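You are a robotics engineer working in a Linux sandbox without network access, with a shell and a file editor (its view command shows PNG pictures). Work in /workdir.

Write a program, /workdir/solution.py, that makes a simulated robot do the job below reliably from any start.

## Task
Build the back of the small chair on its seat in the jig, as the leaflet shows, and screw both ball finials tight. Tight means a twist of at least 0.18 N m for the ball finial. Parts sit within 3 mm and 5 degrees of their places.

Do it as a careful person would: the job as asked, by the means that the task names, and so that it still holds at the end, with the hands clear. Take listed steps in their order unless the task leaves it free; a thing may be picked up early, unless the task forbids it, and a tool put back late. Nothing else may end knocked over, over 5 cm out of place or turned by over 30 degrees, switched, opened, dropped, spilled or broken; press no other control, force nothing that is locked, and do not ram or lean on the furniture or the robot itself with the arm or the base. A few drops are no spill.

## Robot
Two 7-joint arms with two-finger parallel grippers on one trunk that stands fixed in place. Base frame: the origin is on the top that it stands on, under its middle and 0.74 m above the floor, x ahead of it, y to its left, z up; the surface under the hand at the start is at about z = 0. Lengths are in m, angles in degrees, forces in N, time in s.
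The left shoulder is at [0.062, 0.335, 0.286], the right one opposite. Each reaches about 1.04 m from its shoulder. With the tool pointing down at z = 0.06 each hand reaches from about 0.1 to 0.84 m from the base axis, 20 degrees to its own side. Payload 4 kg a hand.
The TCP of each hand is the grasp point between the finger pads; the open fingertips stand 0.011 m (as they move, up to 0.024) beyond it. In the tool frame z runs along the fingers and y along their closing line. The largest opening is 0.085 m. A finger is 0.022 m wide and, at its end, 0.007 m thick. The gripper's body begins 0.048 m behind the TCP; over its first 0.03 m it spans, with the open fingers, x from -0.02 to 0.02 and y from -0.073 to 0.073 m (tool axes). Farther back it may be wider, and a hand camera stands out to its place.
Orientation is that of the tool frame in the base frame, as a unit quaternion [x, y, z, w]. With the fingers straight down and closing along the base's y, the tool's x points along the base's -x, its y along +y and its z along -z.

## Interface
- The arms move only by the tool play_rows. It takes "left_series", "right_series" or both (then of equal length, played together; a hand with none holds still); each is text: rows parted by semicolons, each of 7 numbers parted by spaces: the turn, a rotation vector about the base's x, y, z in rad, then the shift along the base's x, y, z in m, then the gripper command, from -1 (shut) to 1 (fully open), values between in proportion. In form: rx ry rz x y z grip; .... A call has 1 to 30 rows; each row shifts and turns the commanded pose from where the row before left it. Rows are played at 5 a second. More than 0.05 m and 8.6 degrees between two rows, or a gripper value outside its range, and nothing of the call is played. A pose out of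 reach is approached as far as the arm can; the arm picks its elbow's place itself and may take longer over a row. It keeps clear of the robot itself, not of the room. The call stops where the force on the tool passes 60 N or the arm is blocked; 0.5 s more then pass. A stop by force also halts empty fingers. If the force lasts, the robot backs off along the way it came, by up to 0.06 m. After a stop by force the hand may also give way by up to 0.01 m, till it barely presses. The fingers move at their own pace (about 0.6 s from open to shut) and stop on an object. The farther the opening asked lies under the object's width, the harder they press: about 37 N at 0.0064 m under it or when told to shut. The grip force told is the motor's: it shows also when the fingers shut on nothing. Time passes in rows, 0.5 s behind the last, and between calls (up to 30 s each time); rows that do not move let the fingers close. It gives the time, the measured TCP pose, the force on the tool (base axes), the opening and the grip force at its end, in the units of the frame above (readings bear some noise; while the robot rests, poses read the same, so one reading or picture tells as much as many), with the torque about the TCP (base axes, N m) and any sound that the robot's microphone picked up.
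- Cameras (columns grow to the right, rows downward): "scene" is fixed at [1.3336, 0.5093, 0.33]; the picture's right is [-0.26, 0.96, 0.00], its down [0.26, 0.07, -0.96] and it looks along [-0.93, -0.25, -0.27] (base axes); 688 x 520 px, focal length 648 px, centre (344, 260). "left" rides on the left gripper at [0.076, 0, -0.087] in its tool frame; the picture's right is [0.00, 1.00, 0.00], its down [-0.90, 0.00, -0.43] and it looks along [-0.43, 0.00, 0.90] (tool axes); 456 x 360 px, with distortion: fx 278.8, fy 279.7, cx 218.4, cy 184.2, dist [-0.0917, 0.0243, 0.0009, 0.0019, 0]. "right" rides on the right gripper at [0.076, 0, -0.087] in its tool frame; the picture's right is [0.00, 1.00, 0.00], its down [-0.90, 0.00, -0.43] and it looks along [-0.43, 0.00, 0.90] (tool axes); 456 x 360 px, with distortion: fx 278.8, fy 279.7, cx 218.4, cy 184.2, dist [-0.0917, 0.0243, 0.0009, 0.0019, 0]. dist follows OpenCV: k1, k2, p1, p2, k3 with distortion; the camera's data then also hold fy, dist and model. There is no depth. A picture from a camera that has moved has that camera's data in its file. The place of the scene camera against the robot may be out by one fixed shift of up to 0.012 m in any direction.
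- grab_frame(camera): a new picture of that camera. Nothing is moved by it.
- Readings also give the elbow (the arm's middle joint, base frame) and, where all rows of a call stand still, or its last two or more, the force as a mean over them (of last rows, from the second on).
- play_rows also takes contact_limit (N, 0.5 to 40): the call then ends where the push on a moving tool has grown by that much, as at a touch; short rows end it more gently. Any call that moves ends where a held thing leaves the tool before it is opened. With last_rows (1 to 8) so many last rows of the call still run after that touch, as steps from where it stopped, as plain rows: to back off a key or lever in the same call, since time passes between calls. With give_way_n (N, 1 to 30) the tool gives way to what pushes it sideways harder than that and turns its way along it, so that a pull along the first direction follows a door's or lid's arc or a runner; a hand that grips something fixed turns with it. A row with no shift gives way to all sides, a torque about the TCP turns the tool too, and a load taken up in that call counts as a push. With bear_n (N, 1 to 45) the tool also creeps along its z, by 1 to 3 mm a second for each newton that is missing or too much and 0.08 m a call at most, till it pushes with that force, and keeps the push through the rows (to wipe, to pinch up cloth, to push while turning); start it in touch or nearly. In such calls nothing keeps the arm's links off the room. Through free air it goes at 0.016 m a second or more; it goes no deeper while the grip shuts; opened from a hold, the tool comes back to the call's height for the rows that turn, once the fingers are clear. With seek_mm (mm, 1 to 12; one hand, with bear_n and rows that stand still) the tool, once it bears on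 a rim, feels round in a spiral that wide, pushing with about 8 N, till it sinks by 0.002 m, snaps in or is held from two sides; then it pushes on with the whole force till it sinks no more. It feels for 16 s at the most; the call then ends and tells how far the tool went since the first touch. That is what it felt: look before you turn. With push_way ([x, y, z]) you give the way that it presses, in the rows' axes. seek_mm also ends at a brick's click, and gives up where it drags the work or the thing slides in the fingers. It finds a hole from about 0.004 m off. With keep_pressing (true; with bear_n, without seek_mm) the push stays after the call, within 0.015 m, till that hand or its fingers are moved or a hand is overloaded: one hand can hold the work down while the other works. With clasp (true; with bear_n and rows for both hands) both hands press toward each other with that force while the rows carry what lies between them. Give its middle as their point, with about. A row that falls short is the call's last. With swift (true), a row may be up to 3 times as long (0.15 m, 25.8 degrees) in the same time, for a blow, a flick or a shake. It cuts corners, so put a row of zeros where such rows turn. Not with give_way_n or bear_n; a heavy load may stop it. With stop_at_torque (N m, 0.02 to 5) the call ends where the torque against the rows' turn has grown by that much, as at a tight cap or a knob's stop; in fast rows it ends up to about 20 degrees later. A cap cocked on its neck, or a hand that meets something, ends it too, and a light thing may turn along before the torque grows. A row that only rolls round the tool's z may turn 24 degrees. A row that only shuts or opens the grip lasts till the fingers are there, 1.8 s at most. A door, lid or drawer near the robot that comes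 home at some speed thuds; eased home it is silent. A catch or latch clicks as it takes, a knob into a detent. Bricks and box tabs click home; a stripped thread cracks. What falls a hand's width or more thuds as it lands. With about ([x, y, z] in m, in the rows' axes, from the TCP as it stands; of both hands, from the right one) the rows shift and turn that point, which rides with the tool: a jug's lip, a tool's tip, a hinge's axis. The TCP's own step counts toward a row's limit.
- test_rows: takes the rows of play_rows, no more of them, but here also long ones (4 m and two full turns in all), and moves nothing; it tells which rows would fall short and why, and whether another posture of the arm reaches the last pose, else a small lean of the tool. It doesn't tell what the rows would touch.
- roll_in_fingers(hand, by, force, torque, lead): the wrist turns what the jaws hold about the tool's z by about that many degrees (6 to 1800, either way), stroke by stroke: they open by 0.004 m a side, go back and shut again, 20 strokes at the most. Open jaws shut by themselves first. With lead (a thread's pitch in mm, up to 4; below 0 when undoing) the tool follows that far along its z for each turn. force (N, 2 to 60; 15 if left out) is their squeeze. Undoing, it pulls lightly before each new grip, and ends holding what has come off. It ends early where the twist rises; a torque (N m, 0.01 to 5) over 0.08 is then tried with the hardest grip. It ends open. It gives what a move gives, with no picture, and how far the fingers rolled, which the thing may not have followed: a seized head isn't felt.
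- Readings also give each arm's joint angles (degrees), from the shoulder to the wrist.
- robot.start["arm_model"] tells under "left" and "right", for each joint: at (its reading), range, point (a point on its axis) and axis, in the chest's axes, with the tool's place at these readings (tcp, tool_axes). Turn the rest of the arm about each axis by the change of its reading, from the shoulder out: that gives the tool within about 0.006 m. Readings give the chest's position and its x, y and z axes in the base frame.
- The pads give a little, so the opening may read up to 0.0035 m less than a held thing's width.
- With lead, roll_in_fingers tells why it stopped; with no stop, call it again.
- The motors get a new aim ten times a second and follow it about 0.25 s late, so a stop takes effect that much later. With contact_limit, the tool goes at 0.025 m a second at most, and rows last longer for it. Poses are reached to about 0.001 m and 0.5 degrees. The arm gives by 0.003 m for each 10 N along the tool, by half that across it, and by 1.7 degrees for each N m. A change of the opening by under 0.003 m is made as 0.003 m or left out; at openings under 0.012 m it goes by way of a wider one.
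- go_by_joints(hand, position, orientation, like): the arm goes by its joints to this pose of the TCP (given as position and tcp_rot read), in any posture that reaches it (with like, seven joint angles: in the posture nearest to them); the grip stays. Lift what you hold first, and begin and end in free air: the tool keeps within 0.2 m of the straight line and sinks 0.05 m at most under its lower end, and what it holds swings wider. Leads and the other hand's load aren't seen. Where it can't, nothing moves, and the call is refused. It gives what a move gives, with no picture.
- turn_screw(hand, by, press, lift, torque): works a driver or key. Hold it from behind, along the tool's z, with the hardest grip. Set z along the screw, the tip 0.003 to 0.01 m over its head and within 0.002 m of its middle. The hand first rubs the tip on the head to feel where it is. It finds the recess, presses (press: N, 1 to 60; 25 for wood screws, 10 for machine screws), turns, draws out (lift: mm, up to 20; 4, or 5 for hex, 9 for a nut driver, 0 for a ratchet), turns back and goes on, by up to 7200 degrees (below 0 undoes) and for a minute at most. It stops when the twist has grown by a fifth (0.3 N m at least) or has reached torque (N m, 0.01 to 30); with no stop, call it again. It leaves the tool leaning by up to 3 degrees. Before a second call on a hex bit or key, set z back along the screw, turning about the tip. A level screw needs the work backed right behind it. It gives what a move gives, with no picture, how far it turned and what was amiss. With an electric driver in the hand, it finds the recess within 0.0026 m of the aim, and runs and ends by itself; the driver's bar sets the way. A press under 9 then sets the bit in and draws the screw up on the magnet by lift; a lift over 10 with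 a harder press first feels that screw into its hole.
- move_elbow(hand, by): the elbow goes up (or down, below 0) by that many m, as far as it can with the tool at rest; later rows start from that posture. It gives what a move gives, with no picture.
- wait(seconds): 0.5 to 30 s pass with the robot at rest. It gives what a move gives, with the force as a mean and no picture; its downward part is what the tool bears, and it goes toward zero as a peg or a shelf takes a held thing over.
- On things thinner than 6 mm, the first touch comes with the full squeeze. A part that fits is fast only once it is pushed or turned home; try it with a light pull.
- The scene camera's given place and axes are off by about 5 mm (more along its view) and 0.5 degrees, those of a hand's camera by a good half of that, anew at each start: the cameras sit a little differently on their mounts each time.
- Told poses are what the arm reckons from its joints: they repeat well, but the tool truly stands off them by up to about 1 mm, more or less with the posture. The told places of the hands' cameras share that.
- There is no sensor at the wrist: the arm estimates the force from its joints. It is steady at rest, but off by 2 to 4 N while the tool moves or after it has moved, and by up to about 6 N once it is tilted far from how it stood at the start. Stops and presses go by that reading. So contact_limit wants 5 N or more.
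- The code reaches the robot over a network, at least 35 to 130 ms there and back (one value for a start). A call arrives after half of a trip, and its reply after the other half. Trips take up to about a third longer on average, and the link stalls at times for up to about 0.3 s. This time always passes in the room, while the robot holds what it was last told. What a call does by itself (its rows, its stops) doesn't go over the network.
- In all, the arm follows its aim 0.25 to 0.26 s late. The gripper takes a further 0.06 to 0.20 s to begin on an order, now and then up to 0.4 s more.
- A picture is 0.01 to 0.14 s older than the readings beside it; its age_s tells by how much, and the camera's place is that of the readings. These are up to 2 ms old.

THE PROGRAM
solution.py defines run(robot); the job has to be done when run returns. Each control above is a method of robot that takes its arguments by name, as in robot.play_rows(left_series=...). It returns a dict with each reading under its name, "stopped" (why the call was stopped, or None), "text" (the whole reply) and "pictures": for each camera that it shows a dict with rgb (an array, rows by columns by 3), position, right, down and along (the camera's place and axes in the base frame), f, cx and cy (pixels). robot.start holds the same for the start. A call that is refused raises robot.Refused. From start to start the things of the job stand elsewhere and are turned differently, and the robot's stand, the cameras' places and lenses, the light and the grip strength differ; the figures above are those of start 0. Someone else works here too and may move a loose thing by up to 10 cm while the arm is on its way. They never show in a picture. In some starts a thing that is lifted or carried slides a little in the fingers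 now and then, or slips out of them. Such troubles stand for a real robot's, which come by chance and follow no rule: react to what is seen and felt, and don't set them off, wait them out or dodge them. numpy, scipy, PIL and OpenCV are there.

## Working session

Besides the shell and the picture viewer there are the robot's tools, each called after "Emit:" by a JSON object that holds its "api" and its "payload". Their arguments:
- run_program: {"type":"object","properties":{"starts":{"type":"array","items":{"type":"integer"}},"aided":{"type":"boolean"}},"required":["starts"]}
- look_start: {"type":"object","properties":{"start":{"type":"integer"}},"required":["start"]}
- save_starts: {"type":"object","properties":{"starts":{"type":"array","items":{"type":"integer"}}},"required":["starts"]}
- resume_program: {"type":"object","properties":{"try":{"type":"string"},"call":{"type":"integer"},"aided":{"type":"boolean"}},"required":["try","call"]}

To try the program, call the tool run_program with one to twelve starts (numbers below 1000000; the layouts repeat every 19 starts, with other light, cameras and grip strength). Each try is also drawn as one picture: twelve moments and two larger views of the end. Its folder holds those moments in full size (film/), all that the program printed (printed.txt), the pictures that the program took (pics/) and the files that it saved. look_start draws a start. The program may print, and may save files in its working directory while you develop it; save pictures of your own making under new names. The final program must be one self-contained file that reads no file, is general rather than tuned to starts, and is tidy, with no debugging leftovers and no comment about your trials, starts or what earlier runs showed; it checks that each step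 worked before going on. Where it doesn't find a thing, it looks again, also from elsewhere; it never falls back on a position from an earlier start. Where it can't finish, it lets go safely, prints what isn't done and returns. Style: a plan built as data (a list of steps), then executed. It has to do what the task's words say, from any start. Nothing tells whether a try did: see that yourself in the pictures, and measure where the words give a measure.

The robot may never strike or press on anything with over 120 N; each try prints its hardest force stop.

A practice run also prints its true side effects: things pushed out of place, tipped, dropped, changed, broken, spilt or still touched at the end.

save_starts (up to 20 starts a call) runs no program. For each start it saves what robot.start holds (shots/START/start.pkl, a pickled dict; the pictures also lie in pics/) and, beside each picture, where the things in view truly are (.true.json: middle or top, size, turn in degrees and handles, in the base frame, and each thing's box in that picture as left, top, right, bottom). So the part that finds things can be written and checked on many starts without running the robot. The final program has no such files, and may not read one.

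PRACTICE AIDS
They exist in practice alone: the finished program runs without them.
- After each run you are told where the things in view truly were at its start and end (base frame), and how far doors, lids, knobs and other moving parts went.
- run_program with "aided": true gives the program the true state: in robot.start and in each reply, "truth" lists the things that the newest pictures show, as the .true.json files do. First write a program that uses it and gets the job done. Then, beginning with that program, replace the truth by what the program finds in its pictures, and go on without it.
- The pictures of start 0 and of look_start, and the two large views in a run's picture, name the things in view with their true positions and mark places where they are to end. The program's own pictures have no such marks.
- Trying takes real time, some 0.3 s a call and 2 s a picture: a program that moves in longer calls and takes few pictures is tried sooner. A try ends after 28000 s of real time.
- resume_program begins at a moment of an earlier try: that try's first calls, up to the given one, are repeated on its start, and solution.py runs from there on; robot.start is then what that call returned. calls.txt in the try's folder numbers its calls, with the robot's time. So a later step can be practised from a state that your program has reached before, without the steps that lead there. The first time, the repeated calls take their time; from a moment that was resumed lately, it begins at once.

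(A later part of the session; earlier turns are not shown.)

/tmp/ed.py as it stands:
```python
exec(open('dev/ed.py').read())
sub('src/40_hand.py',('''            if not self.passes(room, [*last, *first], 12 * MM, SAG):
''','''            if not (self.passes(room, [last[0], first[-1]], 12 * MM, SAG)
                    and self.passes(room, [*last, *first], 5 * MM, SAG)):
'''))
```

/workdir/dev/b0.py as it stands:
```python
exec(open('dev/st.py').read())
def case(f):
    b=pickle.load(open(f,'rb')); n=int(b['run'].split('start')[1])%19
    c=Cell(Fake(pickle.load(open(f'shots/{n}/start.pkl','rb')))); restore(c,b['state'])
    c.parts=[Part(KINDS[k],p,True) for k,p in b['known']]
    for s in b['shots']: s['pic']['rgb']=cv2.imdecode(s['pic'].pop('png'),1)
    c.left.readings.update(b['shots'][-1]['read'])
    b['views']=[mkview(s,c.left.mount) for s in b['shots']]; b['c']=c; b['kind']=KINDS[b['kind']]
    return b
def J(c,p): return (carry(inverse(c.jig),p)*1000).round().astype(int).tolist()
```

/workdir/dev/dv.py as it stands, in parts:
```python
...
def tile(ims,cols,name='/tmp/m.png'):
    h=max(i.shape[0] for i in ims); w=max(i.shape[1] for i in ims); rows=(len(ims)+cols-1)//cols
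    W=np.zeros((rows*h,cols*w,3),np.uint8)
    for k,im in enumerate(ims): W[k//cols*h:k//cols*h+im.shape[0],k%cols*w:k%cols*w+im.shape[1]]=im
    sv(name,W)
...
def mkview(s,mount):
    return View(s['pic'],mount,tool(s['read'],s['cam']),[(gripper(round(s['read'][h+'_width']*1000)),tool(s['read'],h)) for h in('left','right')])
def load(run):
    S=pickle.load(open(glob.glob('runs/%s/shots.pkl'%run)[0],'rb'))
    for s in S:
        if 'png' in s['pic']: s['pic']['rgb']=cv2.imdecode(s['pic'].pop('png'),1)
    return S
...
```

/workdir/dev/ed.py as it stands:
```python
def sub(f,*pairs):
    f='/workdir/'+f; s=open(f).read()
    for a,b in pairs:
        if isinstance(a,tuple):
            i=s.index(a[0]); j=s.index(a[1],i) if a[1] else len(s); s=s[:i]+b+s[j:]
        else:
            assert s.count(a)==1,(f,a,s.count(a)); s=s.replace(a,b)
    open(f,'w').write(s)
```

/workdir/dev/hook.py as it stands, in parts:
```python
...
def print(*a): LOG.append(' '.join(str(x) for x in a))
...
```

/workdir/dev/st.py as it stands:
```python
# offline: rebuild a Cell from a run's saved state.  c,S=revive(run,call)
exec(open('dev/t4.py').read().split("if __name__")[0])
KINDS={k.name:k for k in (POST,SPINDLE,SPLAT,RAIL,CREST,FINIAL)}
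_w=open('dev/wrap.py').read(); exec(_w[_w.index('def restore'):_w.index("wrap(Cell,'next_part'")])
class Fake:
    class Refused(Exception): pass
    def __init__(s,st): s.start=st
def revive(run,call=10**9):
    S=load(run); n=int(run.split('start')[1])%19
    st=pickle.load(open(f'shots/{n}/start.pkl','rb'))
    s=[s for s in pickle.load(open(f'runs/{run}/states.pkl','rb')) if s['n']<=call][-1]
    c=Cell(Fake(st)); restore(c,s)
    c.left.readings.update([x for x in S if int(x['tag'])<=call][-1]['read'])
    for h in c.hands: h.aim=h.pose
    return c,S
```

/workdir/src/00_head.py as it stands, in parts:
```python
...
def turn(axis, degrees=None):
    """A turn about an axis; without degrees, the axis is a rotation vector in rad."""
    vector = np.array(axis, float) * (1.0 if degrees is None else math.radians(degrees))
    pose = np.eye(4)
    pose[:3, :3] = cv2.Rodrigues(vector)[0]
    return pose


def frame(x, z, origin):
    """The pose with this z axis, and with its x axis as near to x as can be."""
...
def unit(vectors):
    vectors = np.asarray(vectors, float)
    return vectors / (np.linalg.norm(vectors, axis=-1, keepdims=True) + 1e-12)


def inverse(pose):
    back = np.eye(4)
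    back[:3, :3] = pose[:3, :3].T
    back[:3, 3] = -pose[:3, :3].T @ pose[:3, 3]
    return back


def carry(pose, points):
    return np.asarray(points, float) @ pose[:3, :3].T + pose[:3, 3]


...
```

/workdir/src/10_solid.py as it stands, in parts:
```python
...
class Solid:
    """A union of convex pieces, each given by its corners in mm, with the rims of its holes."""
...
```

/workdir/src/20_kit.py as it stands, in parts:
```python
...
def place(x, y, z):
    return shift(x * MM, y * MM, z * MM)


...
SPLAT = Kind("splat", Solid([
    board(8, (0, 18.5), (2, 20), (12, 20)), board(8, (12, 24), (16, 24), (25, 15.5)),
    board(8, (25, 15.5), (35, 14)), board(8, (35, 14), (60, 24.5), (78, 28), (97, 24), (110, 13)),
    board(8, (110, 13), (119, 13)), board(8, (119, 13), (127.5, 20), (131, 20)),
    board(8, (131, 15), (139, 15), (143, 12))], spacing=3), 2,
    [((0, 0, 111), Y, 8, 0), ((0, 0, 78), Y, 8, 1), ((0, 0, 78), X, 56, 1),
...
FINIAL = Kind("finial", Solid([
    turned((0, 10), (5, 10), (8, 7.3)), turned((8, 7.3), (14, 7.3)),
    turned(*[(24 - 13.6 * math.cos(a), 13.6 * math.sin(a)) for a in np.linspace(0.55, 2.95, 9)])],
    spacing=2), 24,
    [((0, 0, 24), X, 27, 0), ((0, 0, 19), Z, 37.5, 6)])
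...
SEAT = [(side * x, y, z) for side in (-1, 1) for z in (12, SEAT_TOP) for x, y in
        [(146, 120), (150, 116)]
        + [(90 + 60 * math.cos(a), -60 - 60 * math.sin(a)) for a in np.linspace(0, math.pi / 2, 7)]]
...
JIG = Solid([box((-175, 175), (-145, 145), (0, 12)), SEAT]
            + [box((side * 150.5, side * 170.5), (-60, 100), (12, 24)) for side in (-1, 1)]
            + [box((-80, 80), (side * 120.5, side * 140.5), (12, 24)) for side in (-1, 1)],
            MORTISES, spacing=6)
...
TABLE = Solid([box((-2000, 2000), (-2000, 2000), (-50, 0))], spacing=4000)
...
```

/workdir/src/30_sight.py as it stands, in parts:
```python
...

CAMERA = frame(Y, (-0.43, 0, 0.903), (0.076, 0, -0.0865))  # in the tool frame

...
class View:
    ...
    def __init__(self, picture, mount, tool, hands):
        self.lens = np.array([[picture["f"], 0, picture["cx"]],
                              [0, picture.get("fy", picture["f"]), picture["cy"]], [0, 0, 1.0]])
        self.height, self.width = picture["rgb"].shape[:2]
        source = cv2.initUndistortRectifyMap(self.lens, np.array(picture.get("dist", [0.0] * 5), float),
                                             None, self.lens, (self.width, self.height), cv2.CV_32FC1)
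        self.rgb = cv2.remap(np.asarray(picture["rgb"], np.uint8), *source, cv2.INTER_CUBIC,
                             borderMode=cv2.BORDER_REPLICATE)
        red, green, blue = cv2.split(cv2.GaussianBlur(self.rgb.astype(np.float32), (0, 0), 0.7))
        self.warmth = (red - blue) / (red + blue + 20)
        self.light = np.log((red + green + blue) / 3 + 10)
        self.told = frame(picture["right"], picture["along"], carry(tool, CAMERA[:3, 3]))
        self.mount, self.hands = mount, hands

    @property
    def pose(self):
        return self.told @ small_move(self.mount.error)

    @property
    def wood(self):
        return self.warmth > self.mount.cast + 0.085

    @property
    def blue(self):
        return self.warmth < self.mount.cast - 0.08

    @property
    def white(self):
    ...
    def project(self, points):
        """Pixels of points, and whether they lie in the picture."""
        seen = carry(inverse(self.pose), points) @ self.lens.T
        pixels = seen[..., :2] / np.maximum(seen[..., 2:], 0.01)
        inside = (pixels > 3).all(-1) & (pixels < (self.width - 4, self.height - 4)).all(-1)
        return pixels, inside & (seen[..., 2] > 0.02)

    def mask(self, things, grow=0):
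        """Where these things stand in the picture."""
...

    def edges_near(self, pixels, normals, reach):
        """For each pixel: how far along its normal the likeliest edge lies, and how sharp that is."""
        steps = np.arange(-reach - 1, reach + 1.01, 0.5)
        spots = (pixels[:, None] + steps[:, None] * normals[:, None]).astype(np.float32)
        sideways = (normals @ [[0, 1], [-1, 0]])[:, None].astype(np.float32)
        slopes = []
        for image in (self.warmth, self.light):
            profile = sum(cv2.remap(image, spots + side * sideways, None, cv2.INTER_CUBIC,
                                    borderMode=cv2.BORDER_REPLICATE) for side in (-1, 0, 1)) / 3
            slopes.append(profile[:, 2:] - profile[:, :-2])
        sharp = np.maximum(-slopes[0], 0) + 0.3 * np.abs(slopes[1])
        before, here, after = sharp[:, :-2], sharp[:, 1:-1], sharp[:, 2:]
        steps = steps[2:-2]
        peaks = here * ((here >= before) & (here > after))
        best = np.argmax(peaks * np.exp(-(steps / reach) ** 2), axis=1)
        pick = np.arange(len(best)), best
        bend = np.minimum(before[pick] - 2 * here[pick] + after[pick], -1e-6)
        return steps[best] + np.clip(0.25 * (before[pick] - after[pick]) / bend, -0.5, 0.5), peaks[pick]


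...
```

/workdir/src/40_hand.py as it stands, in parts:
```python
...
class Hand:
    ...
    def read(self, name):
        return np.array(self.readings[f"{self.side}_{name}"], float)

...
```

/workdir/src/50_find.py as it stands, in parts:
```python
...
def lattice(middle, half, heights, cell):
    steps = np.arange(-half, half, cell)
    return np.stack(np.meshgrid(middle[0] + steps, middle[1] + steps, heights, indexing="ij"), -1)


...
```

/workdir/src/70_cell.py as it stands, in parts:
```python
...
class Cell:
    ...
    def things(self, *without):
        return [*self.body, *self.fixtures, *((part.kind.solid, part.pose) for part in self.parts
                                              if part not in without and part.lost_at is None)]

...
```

```bash
cd /workdir; cat > /tmp/e1.py <<'EOF'
exec(open('dev/b0.py').read())
ims=[]
for f,i in (('031_start53_0314',1),('031_start53_0314',0),('031_start57_0263',2),('031_start52_0835',2),('031_start57_2049',0)):
    b=case(f'bench/{f}.pkl'); v=b['views'][i]; c=b['c']
    r,g,bl=cv2.split(cv2.GaussianBlur(v.rgb.astype(np.float32),(0,0),1.0)+10)
    red=np.log(r*bl/g/g)
    L=v.light
    gx,gy=cv2.Sobel(L,-1,1,0)/8,cv2.Sobel(L,-1,0,1)/8
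    mag=np.hypot(gx,gy)
    seat=v.mask([(Solid([SEAT]),c.jig)])&~v.mask(v.hands)
    print(f,np.percentile(red[seat],(1,10,50,90,99)),np.percentile(mag[seat],(50,75,90,95,99)),np.median(red[v.blue]))
    g3=lambda a:np.dstack([np.clip(a,0,255).astype(np.uint8)]*3)
    ims+=[v.rgb,g3(128+400*red),g3(mag*2500)]
tile(ims,3)
EOF
python3 /tmp/e1.py
```

```text
031_start53_0314 [-0.13 -0.12 -0.09 -0.07 -0.04] [0.02 0.03 0.05 0.08 0.21] 0.0062052207
031_start53_0314 [-0.15 -0.14 -0.12 -0.09 -0.03] [0.02 0.04 0.05 0.09 0.18] 0.011261707
031_start57_0263 [-0.14 -0.1  -0.07 -0.05 -0.01] [0.02 0.04 0.09 0.13 0.23] 0.033401668
031_start52_0835 [-0.17 -0.15 -0.13 -0.08  0.09] [0.03 0.05 0.1  0.13 0.2 ] 0.012666725
031_start57_2049 [-0.12 -0.1  -0.07 -0.05  0.01] [0.02 0.03 0.05 0.09 0.2 ] 0.0355914
```

View /tmp/m.png

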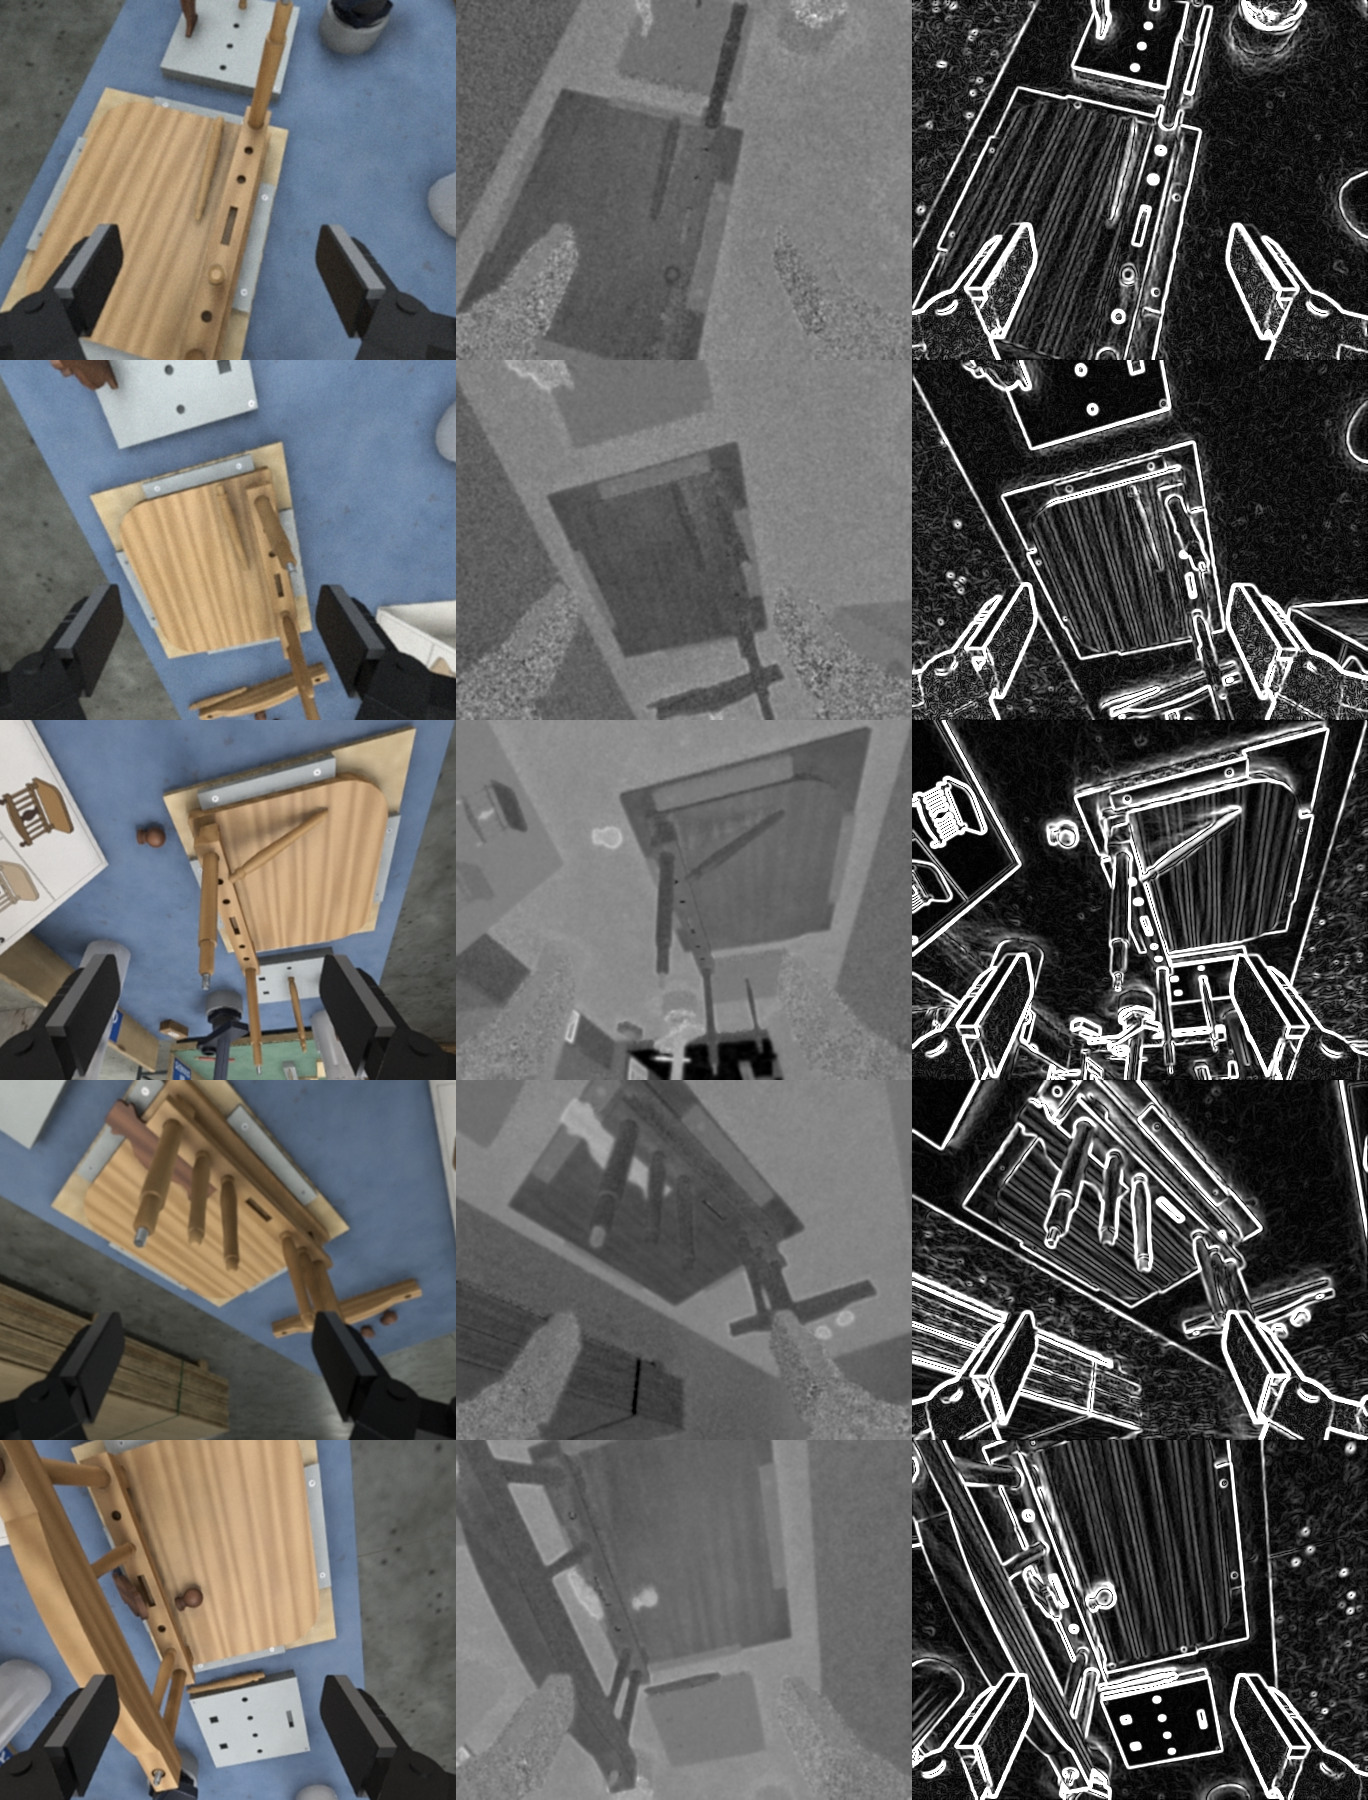

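```bash
cd /workdir; cat > /tmp/e2.py <<'EOF'
exec(open('dev/b0.py').read())
import pickle
rows=[]
for f in sorted(glob.glob('bench/*.pkl')):
    b=pickle.load(open(f,'rb'))
    if b['kind'] in('spindle','post','lower rail') and len(b['shots'])==4:
        for t in b['loose']:
            p=carry(inverse(b['state']['jig']),np.array(t['centre']))*1000
            if abs(p[0])<170 and abs(p[1])<140: rows.append((f[6:-4],b['kind'],p.round().astype(int).tolist(),t['tilt'],b['old'][-30:]))
seen=set()
for r in rows:
    k=(r[0][:11],tuple(r[2]))
    if k not in seen: print(r)
    seen.add(k)
EOF
python3 /tmp/e2.py
```

```text
('031_start53_0314', 'spindle', [-77, 51, 45], 92, ' spindle []')
('031_start53_0474', 'spindle', [-107, 118, 82], 15, ' spindle []')
('031_start54_0195', 'spindle', [-77, 9, 45], 92, " spindle [('0.78', 590)]")
('031_start54_0231', 'spindle', [-60, 5, 45], 92, " spindle [('0.69', 357)]")
('031_start54_0355', 'spindle', [72, -51, 45], 92, ' spindle []')
('031_start54_0431', 'spindle', [52, 95, 151], 0, "[('0.88', 504), ('0.62', 170)]")
('031_start57_0263', 'spindle', [105, 17, 68], 113, " spindle [('0.56', 208)]")
('031_start57_0809', 'spindle', [114, -46, 109], 0, " ('0.93', 322), ('0.60', 222)]")
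('031_start58_0328', 'spindle', [48, 16, 68], 113, " spindle [('0.62', 159)]")
('031_start58_0563', 'spindle', [112, 11, 45], 92, ' spindle []')
('031_start60_0619', 'spindle', [-95, 130, 64], 30, ' spindle []')
('031_start62_0298', 'spindle', [1, -40, 45], 92, "[('0.75', 586), ('0.75', 584)]")
('031_start63_0396', 'spindle', [166, -129, 19], 92, "[('0.87', 484), ('0.64', 258)]")
('031_start66_0189', 'spindle', [103, 121, 80], 21, ' spindle []')
('031_start66_0805', 'spindle', [-99, 95, 155], 10, ' spindle []')
('031_start66_0805', 'spindle', [102, 122, 80], 22, ' spindle []')
```

```bash
cd /workdir; cat > /tmp/e1.py <<'EOF'
exec(open('dev/b0.py').read())
ims=[]
for f in ('031_start53_0314','031_start54_0355','031_start58_0563','031_start62_0298','031_start66_0189'):
  b=case(f'bench/{f}.pkl'); c=b['c']
  for v in b['views']:
    r,g,bl=cv2.split(cv2.GaussianBlur(v.rgb.astype(np.float32),(0,0),1.5)+10)
    red=np.log(r*bl/g/g)
    seat=v.mask([(Solid([SEAT]),c.jig)])&~v.mask(v.hands)
    g3=lambda a:np.dstack([np.clip(a,0,255).astype(np.uint8)]*3)
    im=g3(128+1500*(red-np.median(red[seat])))
    for t in b['loose']:
        cv2.circle(im,tuple(v.project(np.array(t['centre']))[0].astype(int).tolist()),2,(255,0,0),-1)
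    ims+=[im]
tile(ims,4)
EOF
python3 /tmp/e1.py
```

```text
(no output)
```

View /tmp/m.png

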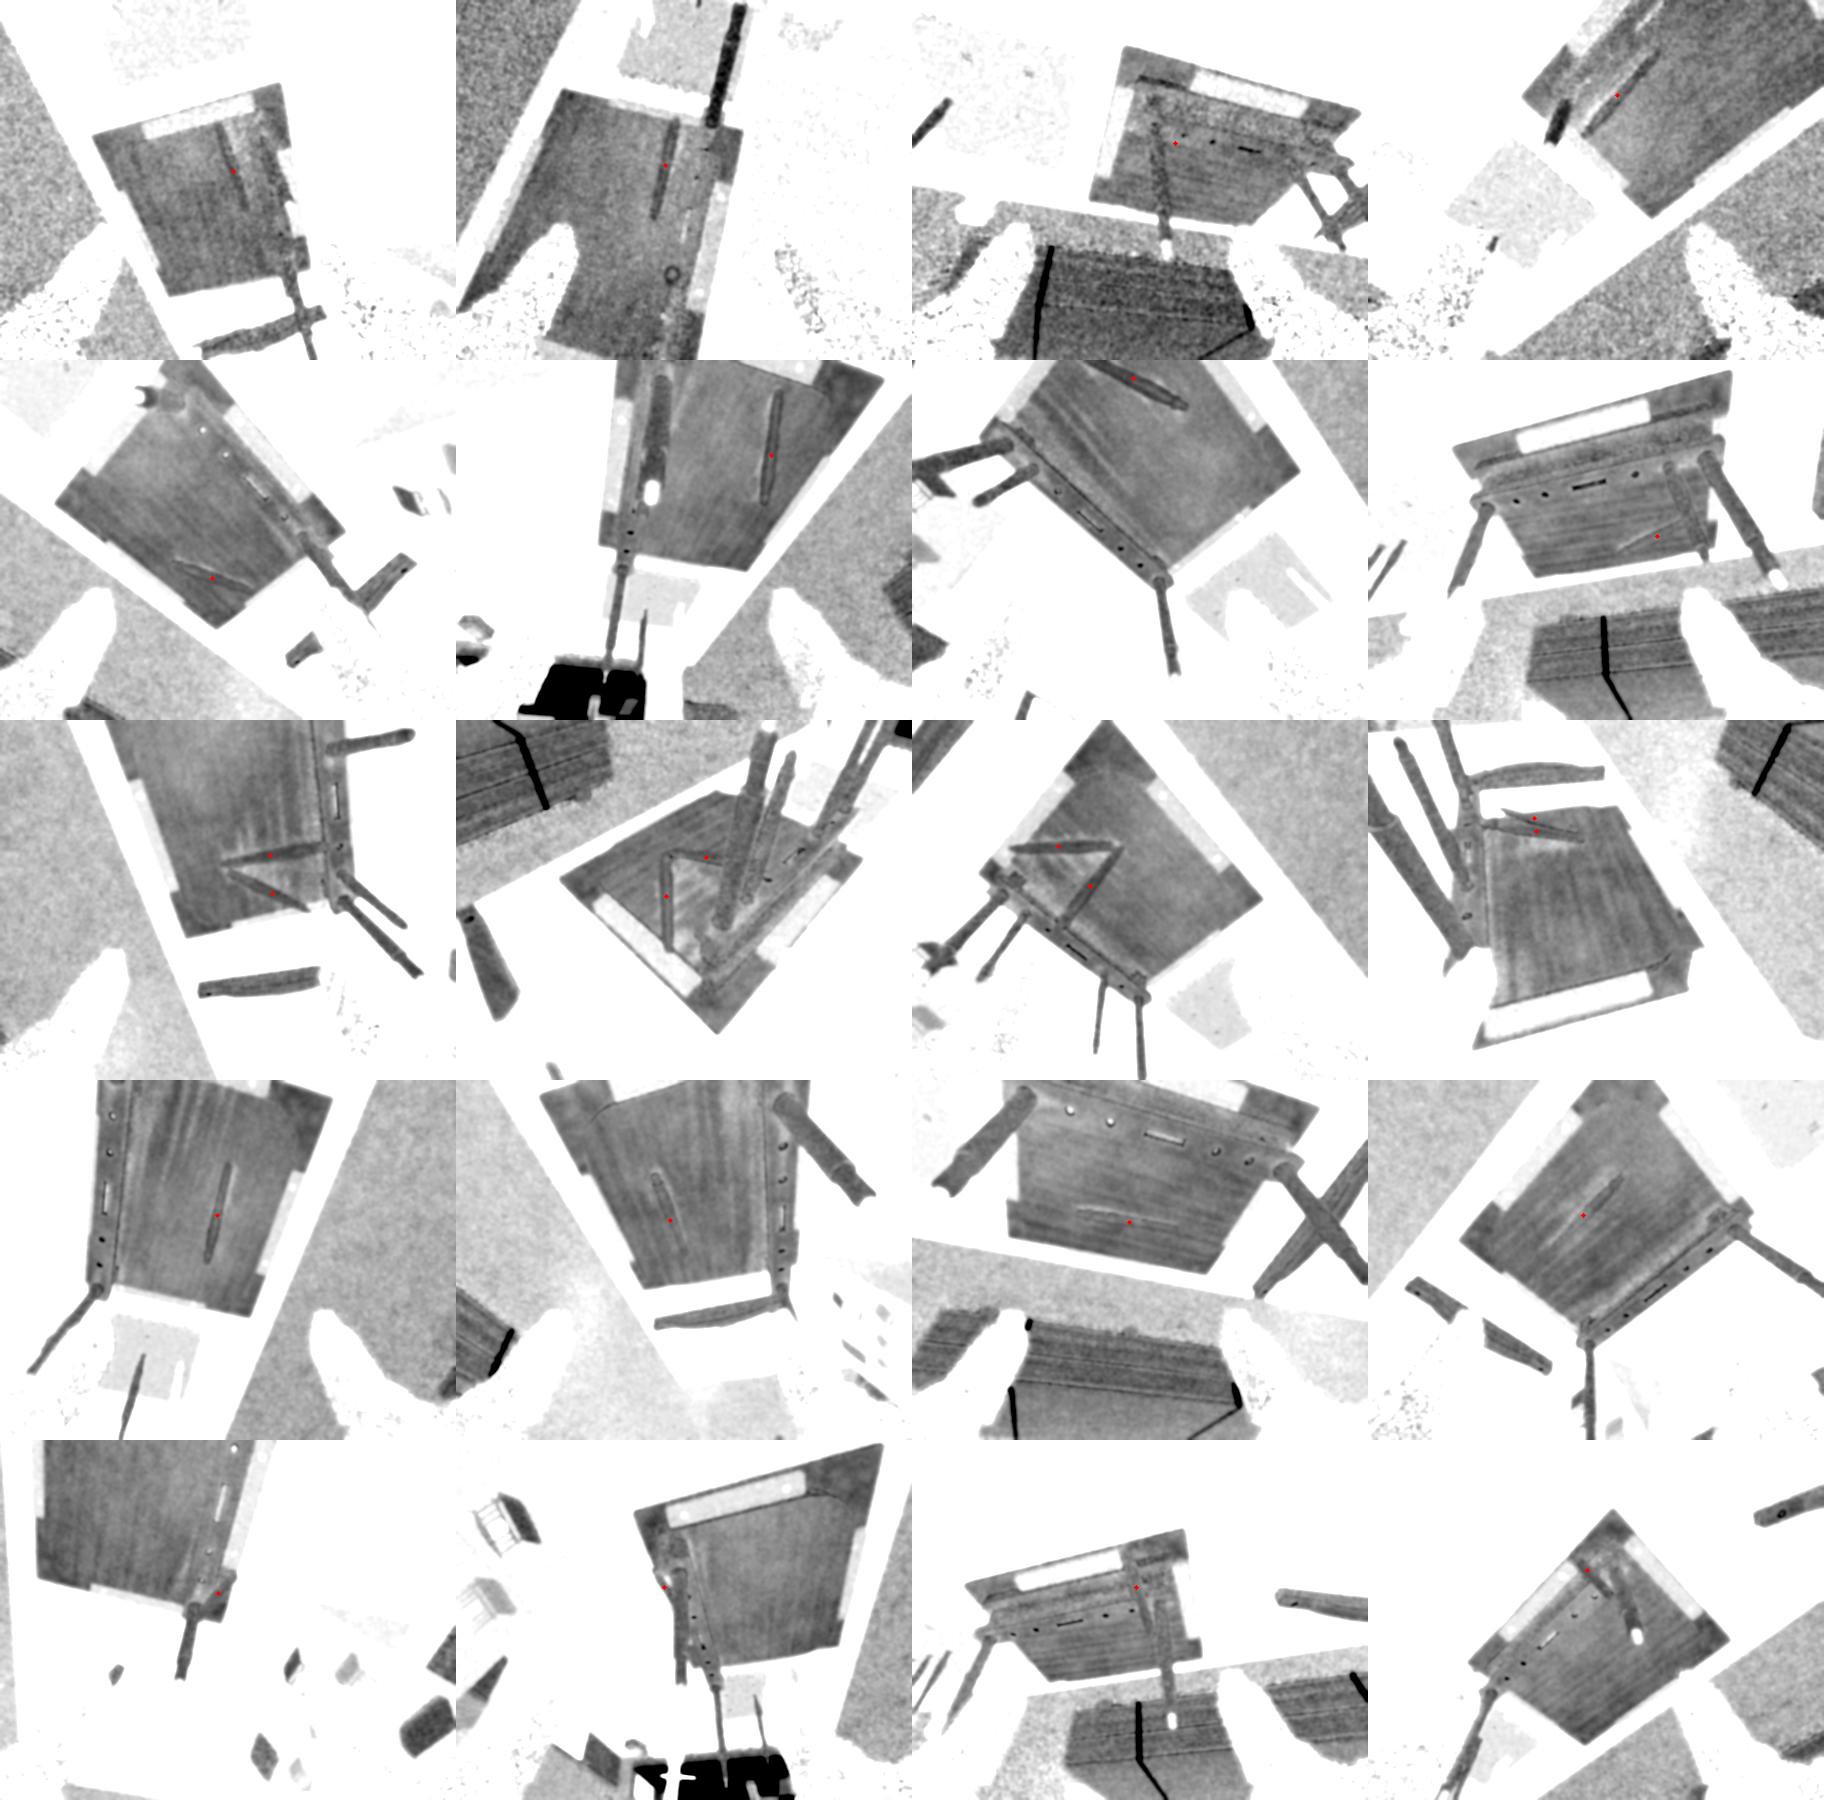

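```bash
cd /workdir; cat > /tmp/e3.py <<'EOF'
exec(open('dev/b0.py').read())
import collections
R=collections.defaultdict(list)
for f in sorted(glob.glob('bench/*.pkl'))[::3]:
    b=case(f); c=b['c']
    for v in b['views']:
        r,g,bl=cv2.split(cv2.GaussianBlur(v.rgb.astype(np.float32),(0,0),0.7)+10)
        red=np.log(r*bl/g/g); base=np.median(red[v.blue&~v.mask(v.hands,3)])
        er=lambda m:cv2.erode(m.astype(np.uint8),np.ones((5,5),np.uint8))>0
        dark=[(p.kind.solid,p.pose) for p in c.parts if p.kind in(SPLAT,FINIAL)]
        light=[(p.kind.solid,p.pose) for p in c.parts if p.kind not in(SPLAT,FINIAL)]
        md=er(v.mask(dark))&~v.mask(light+v.hands,3)&v.wood; ml=v.mask(light+[(JIG,c.jig)],2)&~v.mask(dark+v.hands,5)&v.wood
        R[b['run']].append((base,v.mount.cast,*(np.percentile(red[md]-base,(10,50)) if md.sum()>50 else (np.nan,)*2),*(np.percentile(red[ml]-base,(50,90,98)) if ml.sum()>500 else (np.nan,)*3)))
for k,v in R.items():
    v=np.array(v); print(k,'blue %.3f±%.3f cast %.2f'%(v[:,0].mean(),v[:,0].std(),v[0,1]),'walnut p10,p50',np.nanpercentile(v[:,2:4],10,axis=0),np.nanmedian(v[:,2:4],0),'beech p50,90,98',np.nanmedian(v[:,4:],0),np.nanpercentile(v[:,4:],90,axis=0))
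EOF
python3 /tmp/e3.py 2>&1 | grep -v Warn
```

```text
029_start14 blue 0.049±0.002 cast 0.07 walnut p10,p50 [0.03 0.05] [0.04 0.06] beech p50,90,98 [-0.14 -0.12 -0.1 ] [-0.13 -0.11 -0.09]
029_start16 blue -0.001±0.002 cast 0.01 walnut p10,p50 [0.04 0.06] [0.06 0.08] beech p50,90,98 [-0.14 -0.11 -0.06] [-0.12 -0.1  -0.01]
029_start3 blue 0.031±0.005 cast 0.04 walnut p10,p50 [0.03 0.06] [0.05 0.07] beech p50,90,98 [-0.12 -0.09 -0.07] [-0.11 -0.08 -0.04]
029_start5 blue 0.021±0.002 cast 0.01 walnut p10,p50 [-0.    0.03] [0.   0.03] beech p50,90,98 [-0.13 -0.1  -0.06] [-0.12 -0.09 -0.05]
031_start52 blue 0.011±0.001 cast 0.02 walnut p10,p50 [0.04 0.06] [0.05 0.07] beech p50,90,98 [-0.13 -0.1  -0.05] [-0.11 -0.07  0.07]
031_start53 blue 0.011±0.003 cast 0.00 walnut p10,p50 [0.02 0.05] [0.04 0.07] beech p50,90,98 [-0.12 -0.09 -0.06] [-0.1  -0.07  0.01]
031_start54 blue 0.004±0.002 cast 0.02 walnut p10,p50 [0.02 0.04] [0.04 0.06] beech p50,90,98 [-0.14 -0.12 -0.08] [-0.13 -0.08 -0.05]
031_start57 blue 0.035±0.003 cast 0.01 walnut p10,p50 [-0.07  0.06] [0.05 0.07] beech p50,90,98 [-0.12 -0.09 -0.04] [-0.1  -0.07  0.06]
031_start58 blue 0.015±0.003 cast 0.02 walnut p10,p50 [0.03 0.05] [0.05 0.06] beech p50,90,98 [-0.14 -0.11 -0.06] [-0.12 -0.08  0.06]
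031_start60 blue -0.006±0.002 cast 0.04 walnut p10,p50 [0.02 0.04] [0.04 0.06] beech p50,90,98 [-0.14 -0.11 -0.08] [-0.12 -0.09 -0.05]
031_start62 blue -0.004±0.001 cast 0.01 walnut p10,p50 [0.02 0.04] [0.05 0.07] beech p50,90,98 [-0.14 -0.12 -0.08] [-0.13 -0.11 -0.07]
031_start63 blue 0.007±0.002 cast 0.01 walnut p10,p50 [0.03 0.05] [0.05 0.07] beech p50,90,98 [-0.13 -0.1  -0.03] [-0.12 -0.07  0.07]
031_start65 blue 0.052±0.003 cast 0.02 walnut p10,p50 [0.04 0.05] [0.06 0.08] beech p50,90,98 [-0.13 -0.08 -0.05] [-0.11 -0.07  0.03]
031_start66 blue 0.009±0.002 cast 0.03 walnut p10,p50 [0.01 0.03] [0.02 0.05] beech p50,90,98 [-0.15 -0.12 -0.09] [-0.13 -0.11 -0.08]
```

```bash
cd /workdir; python3 - <<'EOF'
exec(open('dev/ed.py').read())
sub('src/30_sight.py',
("""        self.light = np.log(""","""        self.redness = np.log((red + 10) * (blue + 10) / (green + 10) ** 2)
        self.light = np.log("""),
("""    @property
    def white(self):""","""    @property
    def dark_wood(self):
        return self.wood & (self.redness > np.median(self.redness[self.blue | ~self.blue.any()]) - 0.03)

    @property
    def white(self):"""),
("""    def edges_near(self""","""    def strange_edges(self, things):
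        \"\"\"For each of the SLANTS, a map of the edges so slanted that aren't those of these things.\"\"\"
        known = self.mask(self.hands, 3).astype(np.uint8)
        for solid, pose in things:
            edges = solid.edges[(solid.edges[:, 2:] * (carry(inverse(pose), self.pose[:3, 3]) - solid.edges[:, :1])).sum(2).max(1) > 0]
            ends = self.project(carry(pose, edges[:, :1] + edges[:, 1:2] * [[-solid.spacing], [solid.spacing]]))
            cv2.polylines(known, np.round(ends[0][ends[1].any(1)]).astype(np.int32), False, 1, 3)
        maps = []
        for slant in np.arange(SLANTS) * 180 / SLANTS:
            along, across = np.moveaxis(carry(turn(Z, -slant), lattice((0, 0), 8, [0], 1).swapaxes(0, 1)[1:, 1:, 0])[..., :2], -1, 0)
            kernel = across * np.exp(-(along / 5) ** 2 - across ** 2)
            slopes = [cv2.filter2D(image, -1, kernel / (kernel * across).sum()) for image in (self.light, self.warmth)]
            sharp = np.minimum(np.abs(slopes[0]) + 2 * np.abs(slopes[1]), 0.06)
            sharp = cv2.dilate(sharp * (known == 0), np.ones((3, 3), np.uint8))
            maps.append((sharp - cv2.blur(sharp, (25, 25))) * (known == 0))
        return np.array(maps)

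    def edges_near(self"""),
("""CAMERA = frame(""","""SLANTS = 18  # the directions of edges that are told apart
CAMERA = frame("""))
EOF
cat > /tmp/rod.py <<'EOF'
def find_rods(views, kind, spot, things, N=150000):
    random = np.random.default_rng(len(views))
    length, radius = kind.size.max(), 0.4 * np.sort(kind.size)[:2].mean()
    maps = [view.strange_edges(things) for view in views]
    shares = np.linspace(0.1, 0.9, 7)[:, None]
    def rate(ends, pool):
        total = np.zeros(len(ends))
        for view, edges in zip(views, pool):
            (first, last) = view.project(ends)[0].swapaxes(0, 1)
            run = last - first
            slant = np.round(np.arctan2(run[:, 1], run[:, 0]) / math.pi * SLANTS).astype(int) % SLANTS
            size = view.lens[0, 0] / np.maximum(carry(inverse(view.pose), ends.mean(1))[:, 2], 0.1)
            aside = unit(run) @ [[0, 1], [-1, 0]] * (radius * size)[:, None]
            sides = []
            for side in (aside, -aside):
                x, y = np.round(first[:, None] + side[:, None] + shares * run[:, None]).astype(int).T
                sides.append((edges[slant, np.clip(y, 0, view.height-1), np.clip(x, 0, view.width-1)]*((x>=0)&(y>=0)&(x<view.width)&(y<view.height))).mean(0))
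            total += (np.minimum(*sides) + 0.25 * sum(sides)) * np.minimum(np.linalg.norm(run, axis=1) / (size * length), 1)
        return total
    low = np.column_stack([random.uniform(-0.22, 0.22, N), random.uniform(-0.19, 0.19, N), random.choice([0,0.012,0.024,0.037,0.037,0.037,0.08,0.091], N) + radius])
    low = carry(spot, low)
    way = random.normal(size=(N, 3)); way[:, 2] = np.abs(way[:, 2]) * random.choice([0, 0.3, 1, 3], N)
    middle, way = low + unit(way) * length / 2, unit(way)
    wide = [np.array([cv2.GaussianBlur(m, (0, 0), 1.5) for m in mm]) for mm in maps]
    for keep, jitter, pool in ((1500, 0.005, wide), (300, 0.003, wide), (100, 0.0015, maps), (100, 0, maps)):
        ends = middle[:, None] + way[:, None] * [[-length / 2], [length / 2]]
        score = rate(ends, pool)
        best = np.argsort(-score)[:keep]
        if not jitter: break
        k = 30000 // keep
        middle, way = np.repeat(middle[best], k, 0), np.repeat(way[best], k, 0)
        middle = middle + jitter * (random.normal(size=middle.shape) + 3 * way * random.normal(size=(len(way), 1)))
        way = unit(way + random.normal(size=way.shape) * jitter * 2 / length)
    return ends[best], score[best]
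EOF
cat > /tmp/e4.py <<'EOF'
exec(open('dev/b0.py').read()); exec(open('/tmp/rod.py').read())
for f in '53_0314 54_0195 54_0231 54_0355 57_0263 57_0809 58_0328 58_0563 60_0619 62_0298 63_0396 66_0189 53_0474'.split():
    b=case(f'bench/031_start{f}.pkl'); c=b['c']; t0=time.time()
    ends,sc=find_rods(b['views'],b['kind'],c.jig,[t for t in c.things() if t[0] is not TABLE])
    print(f,[J(c,np.array(t['centre'])) for t in b['loose']],'->',J(c,ends[0].mean(0)),sc[[0,-1]].round(3),'%.1fs'%(time.time()-t0))
EOF
python3 /tmp/e4.py
```

```text
53_0314 [[-77, 51, 45]] -> [3, -143, 20] [0.09 0.07] 2.1s
54_0195 [[-77, 9, 45]] -> [-168, -6, 27] [0.11 0.09] 1.9s
54_0231 [[-60, 5, 45]] -> [189, -189, 0] [0.08 0.07] 2.0s
54_0355 [[72, -51, 45]] -> [-224, -6, 1] [0.1 0.1] 2.0s
57_0263 [[105, 17, 68]] -> [103, -129, 44] [0.08 0.07] 1.9s
57_0809 [[114, -46, 109], [256, 135, 8]] -> [9, 78, 37] [0.09 0.08] 1.9s
58_0328 [[48, 16, 68]] -> [1, 78, 8] [0.08 0.07] 2.0s
58_0563 [[112, 11, 45], [48, 16, 68]] -> [-40, 76, 40] [0.1  0.09] 1.9s
60_0619 [[-95, 130, 64]] -> [-99, 139, 46] [0.07 0.06] 1.9s
62_0298 [[1, -40, 45]] -> [-2, 76, 36] [0.1 0.1] 2.0s
63_0396 [[166, -129, 19]] -> [-32, 87, -1] [0.08 0.08] 1.9s
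66_0189 [[103, 121, 80]] -> [-187, -189, 2] [0.09 0.07] 1.9s
53_0474 [[-107, 118, 82], [-77, 51, 45]] -> [-122, 144, 12] [0.08 0.07] 1.9s
```

```bash
cd /workdir; cat > /tmp/e5.py <<'EOF'
exec(open('dev/b0.py').read())
ims=[]
for f in sys.argv[1:]:
    b=case(f'bench/031_start{f}.pkl'); c=b['c']
    for v in b['views']:
        m=v.strange_edges([t for t in c.things() if t[0] is not TABLE]).max(0)
        im=(v.rgb*0.5).astype(np.uint8); im[...,1]=np.maximum(im[...,1],np.clip(m*5000,0,255))
        ims.append(im)
tile(ims,4)
EOF
python3 /tmp/e5.py 53_0314 62_0298 66_0189
```

```text
(no output)
```

View /tmp/m.png

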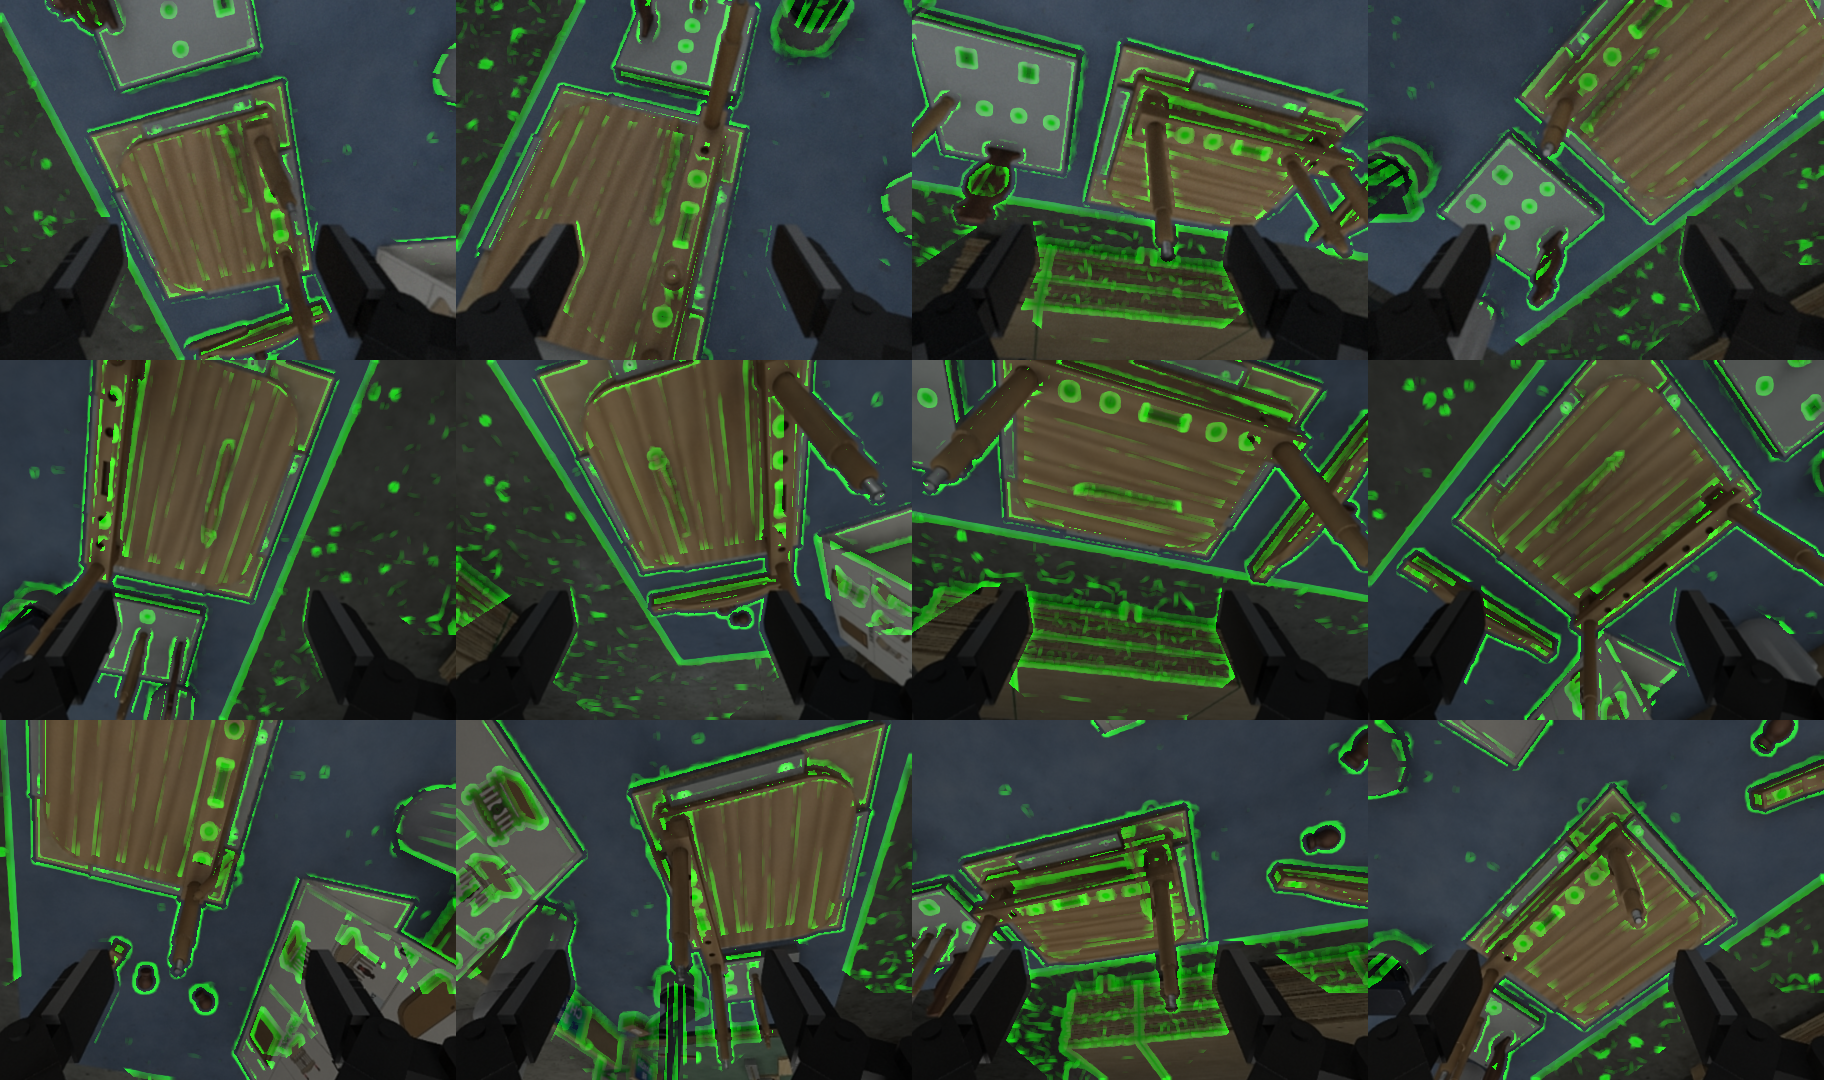

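```bash
cd /workdir; cat > /tmp/e6.py <<'EOF'
exec(open('dev/b0.py').read())
ims=[]
g3=lambda a:np.dstack([np.clip(a,0,255).astype(np.uint8)]*3)
for f,i in (('53_0314',0),('53_0314',3),('62_0298',3),('54_0355',3)):
    b=case(f'bench/031_start{f}.pkl'); c=b['c']; v=b['views'][i]
    S=load(b['run'])[:14]; top=c.jig@place(0,0,37)
    pts=carry(top,lattice((0,0),0.16,[0],0.001)[:,:,0]); refs=[]
    for s in S:
        w=mkview(s,c.left.mount); px,ins=w.project(pts); px=px.astype(np.float32)
        hid=cv2.remap(w.mask(w.hands,3).astype(np.uint8),px,None,cv2.INTER_NEAREST)>0
        L=cv2.remap(w.light-cv2.GaussianBlur(w.light,(0,0),8),px,None,cv2.INTER_CUBIC)
        refs.append(np.where(ins&~hid,L,np.nan))
    ref=np.nan_to_num(np.nanmedian(refs[-4:],0)).astype(np.float32)
    H=v.lens@(inverse(v.pose)@top)[:3,[0,1,3]]@np.array([[0,0.001,-0.16],[0.001,0,-0.16],[0,0,1]])
    back=cv2.warpPerspective(ref,H,(v.width,v.height))
    hp=v.light-cv2.GaussianBlur(v.light,(0,0),8)
    bl=lambda a,s=1:cv2.GaussianBlur(a,(0,0),s)
    hpw=bl(v.warmth)-bl(v.warmth,8); hpr=bl(v.redness)-bl(v.redness,8)
    ims+=[g3(128+600*hp),g3(128+600*(hp-back)),g3(128+2500*hpw),g3(128+2500*hpr)]
tile(ims,4)
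EOF
python3 /tmp/e6.py 2>&1 | grep -v -i -e warn -e nanmed
```

```text
(no output)
```

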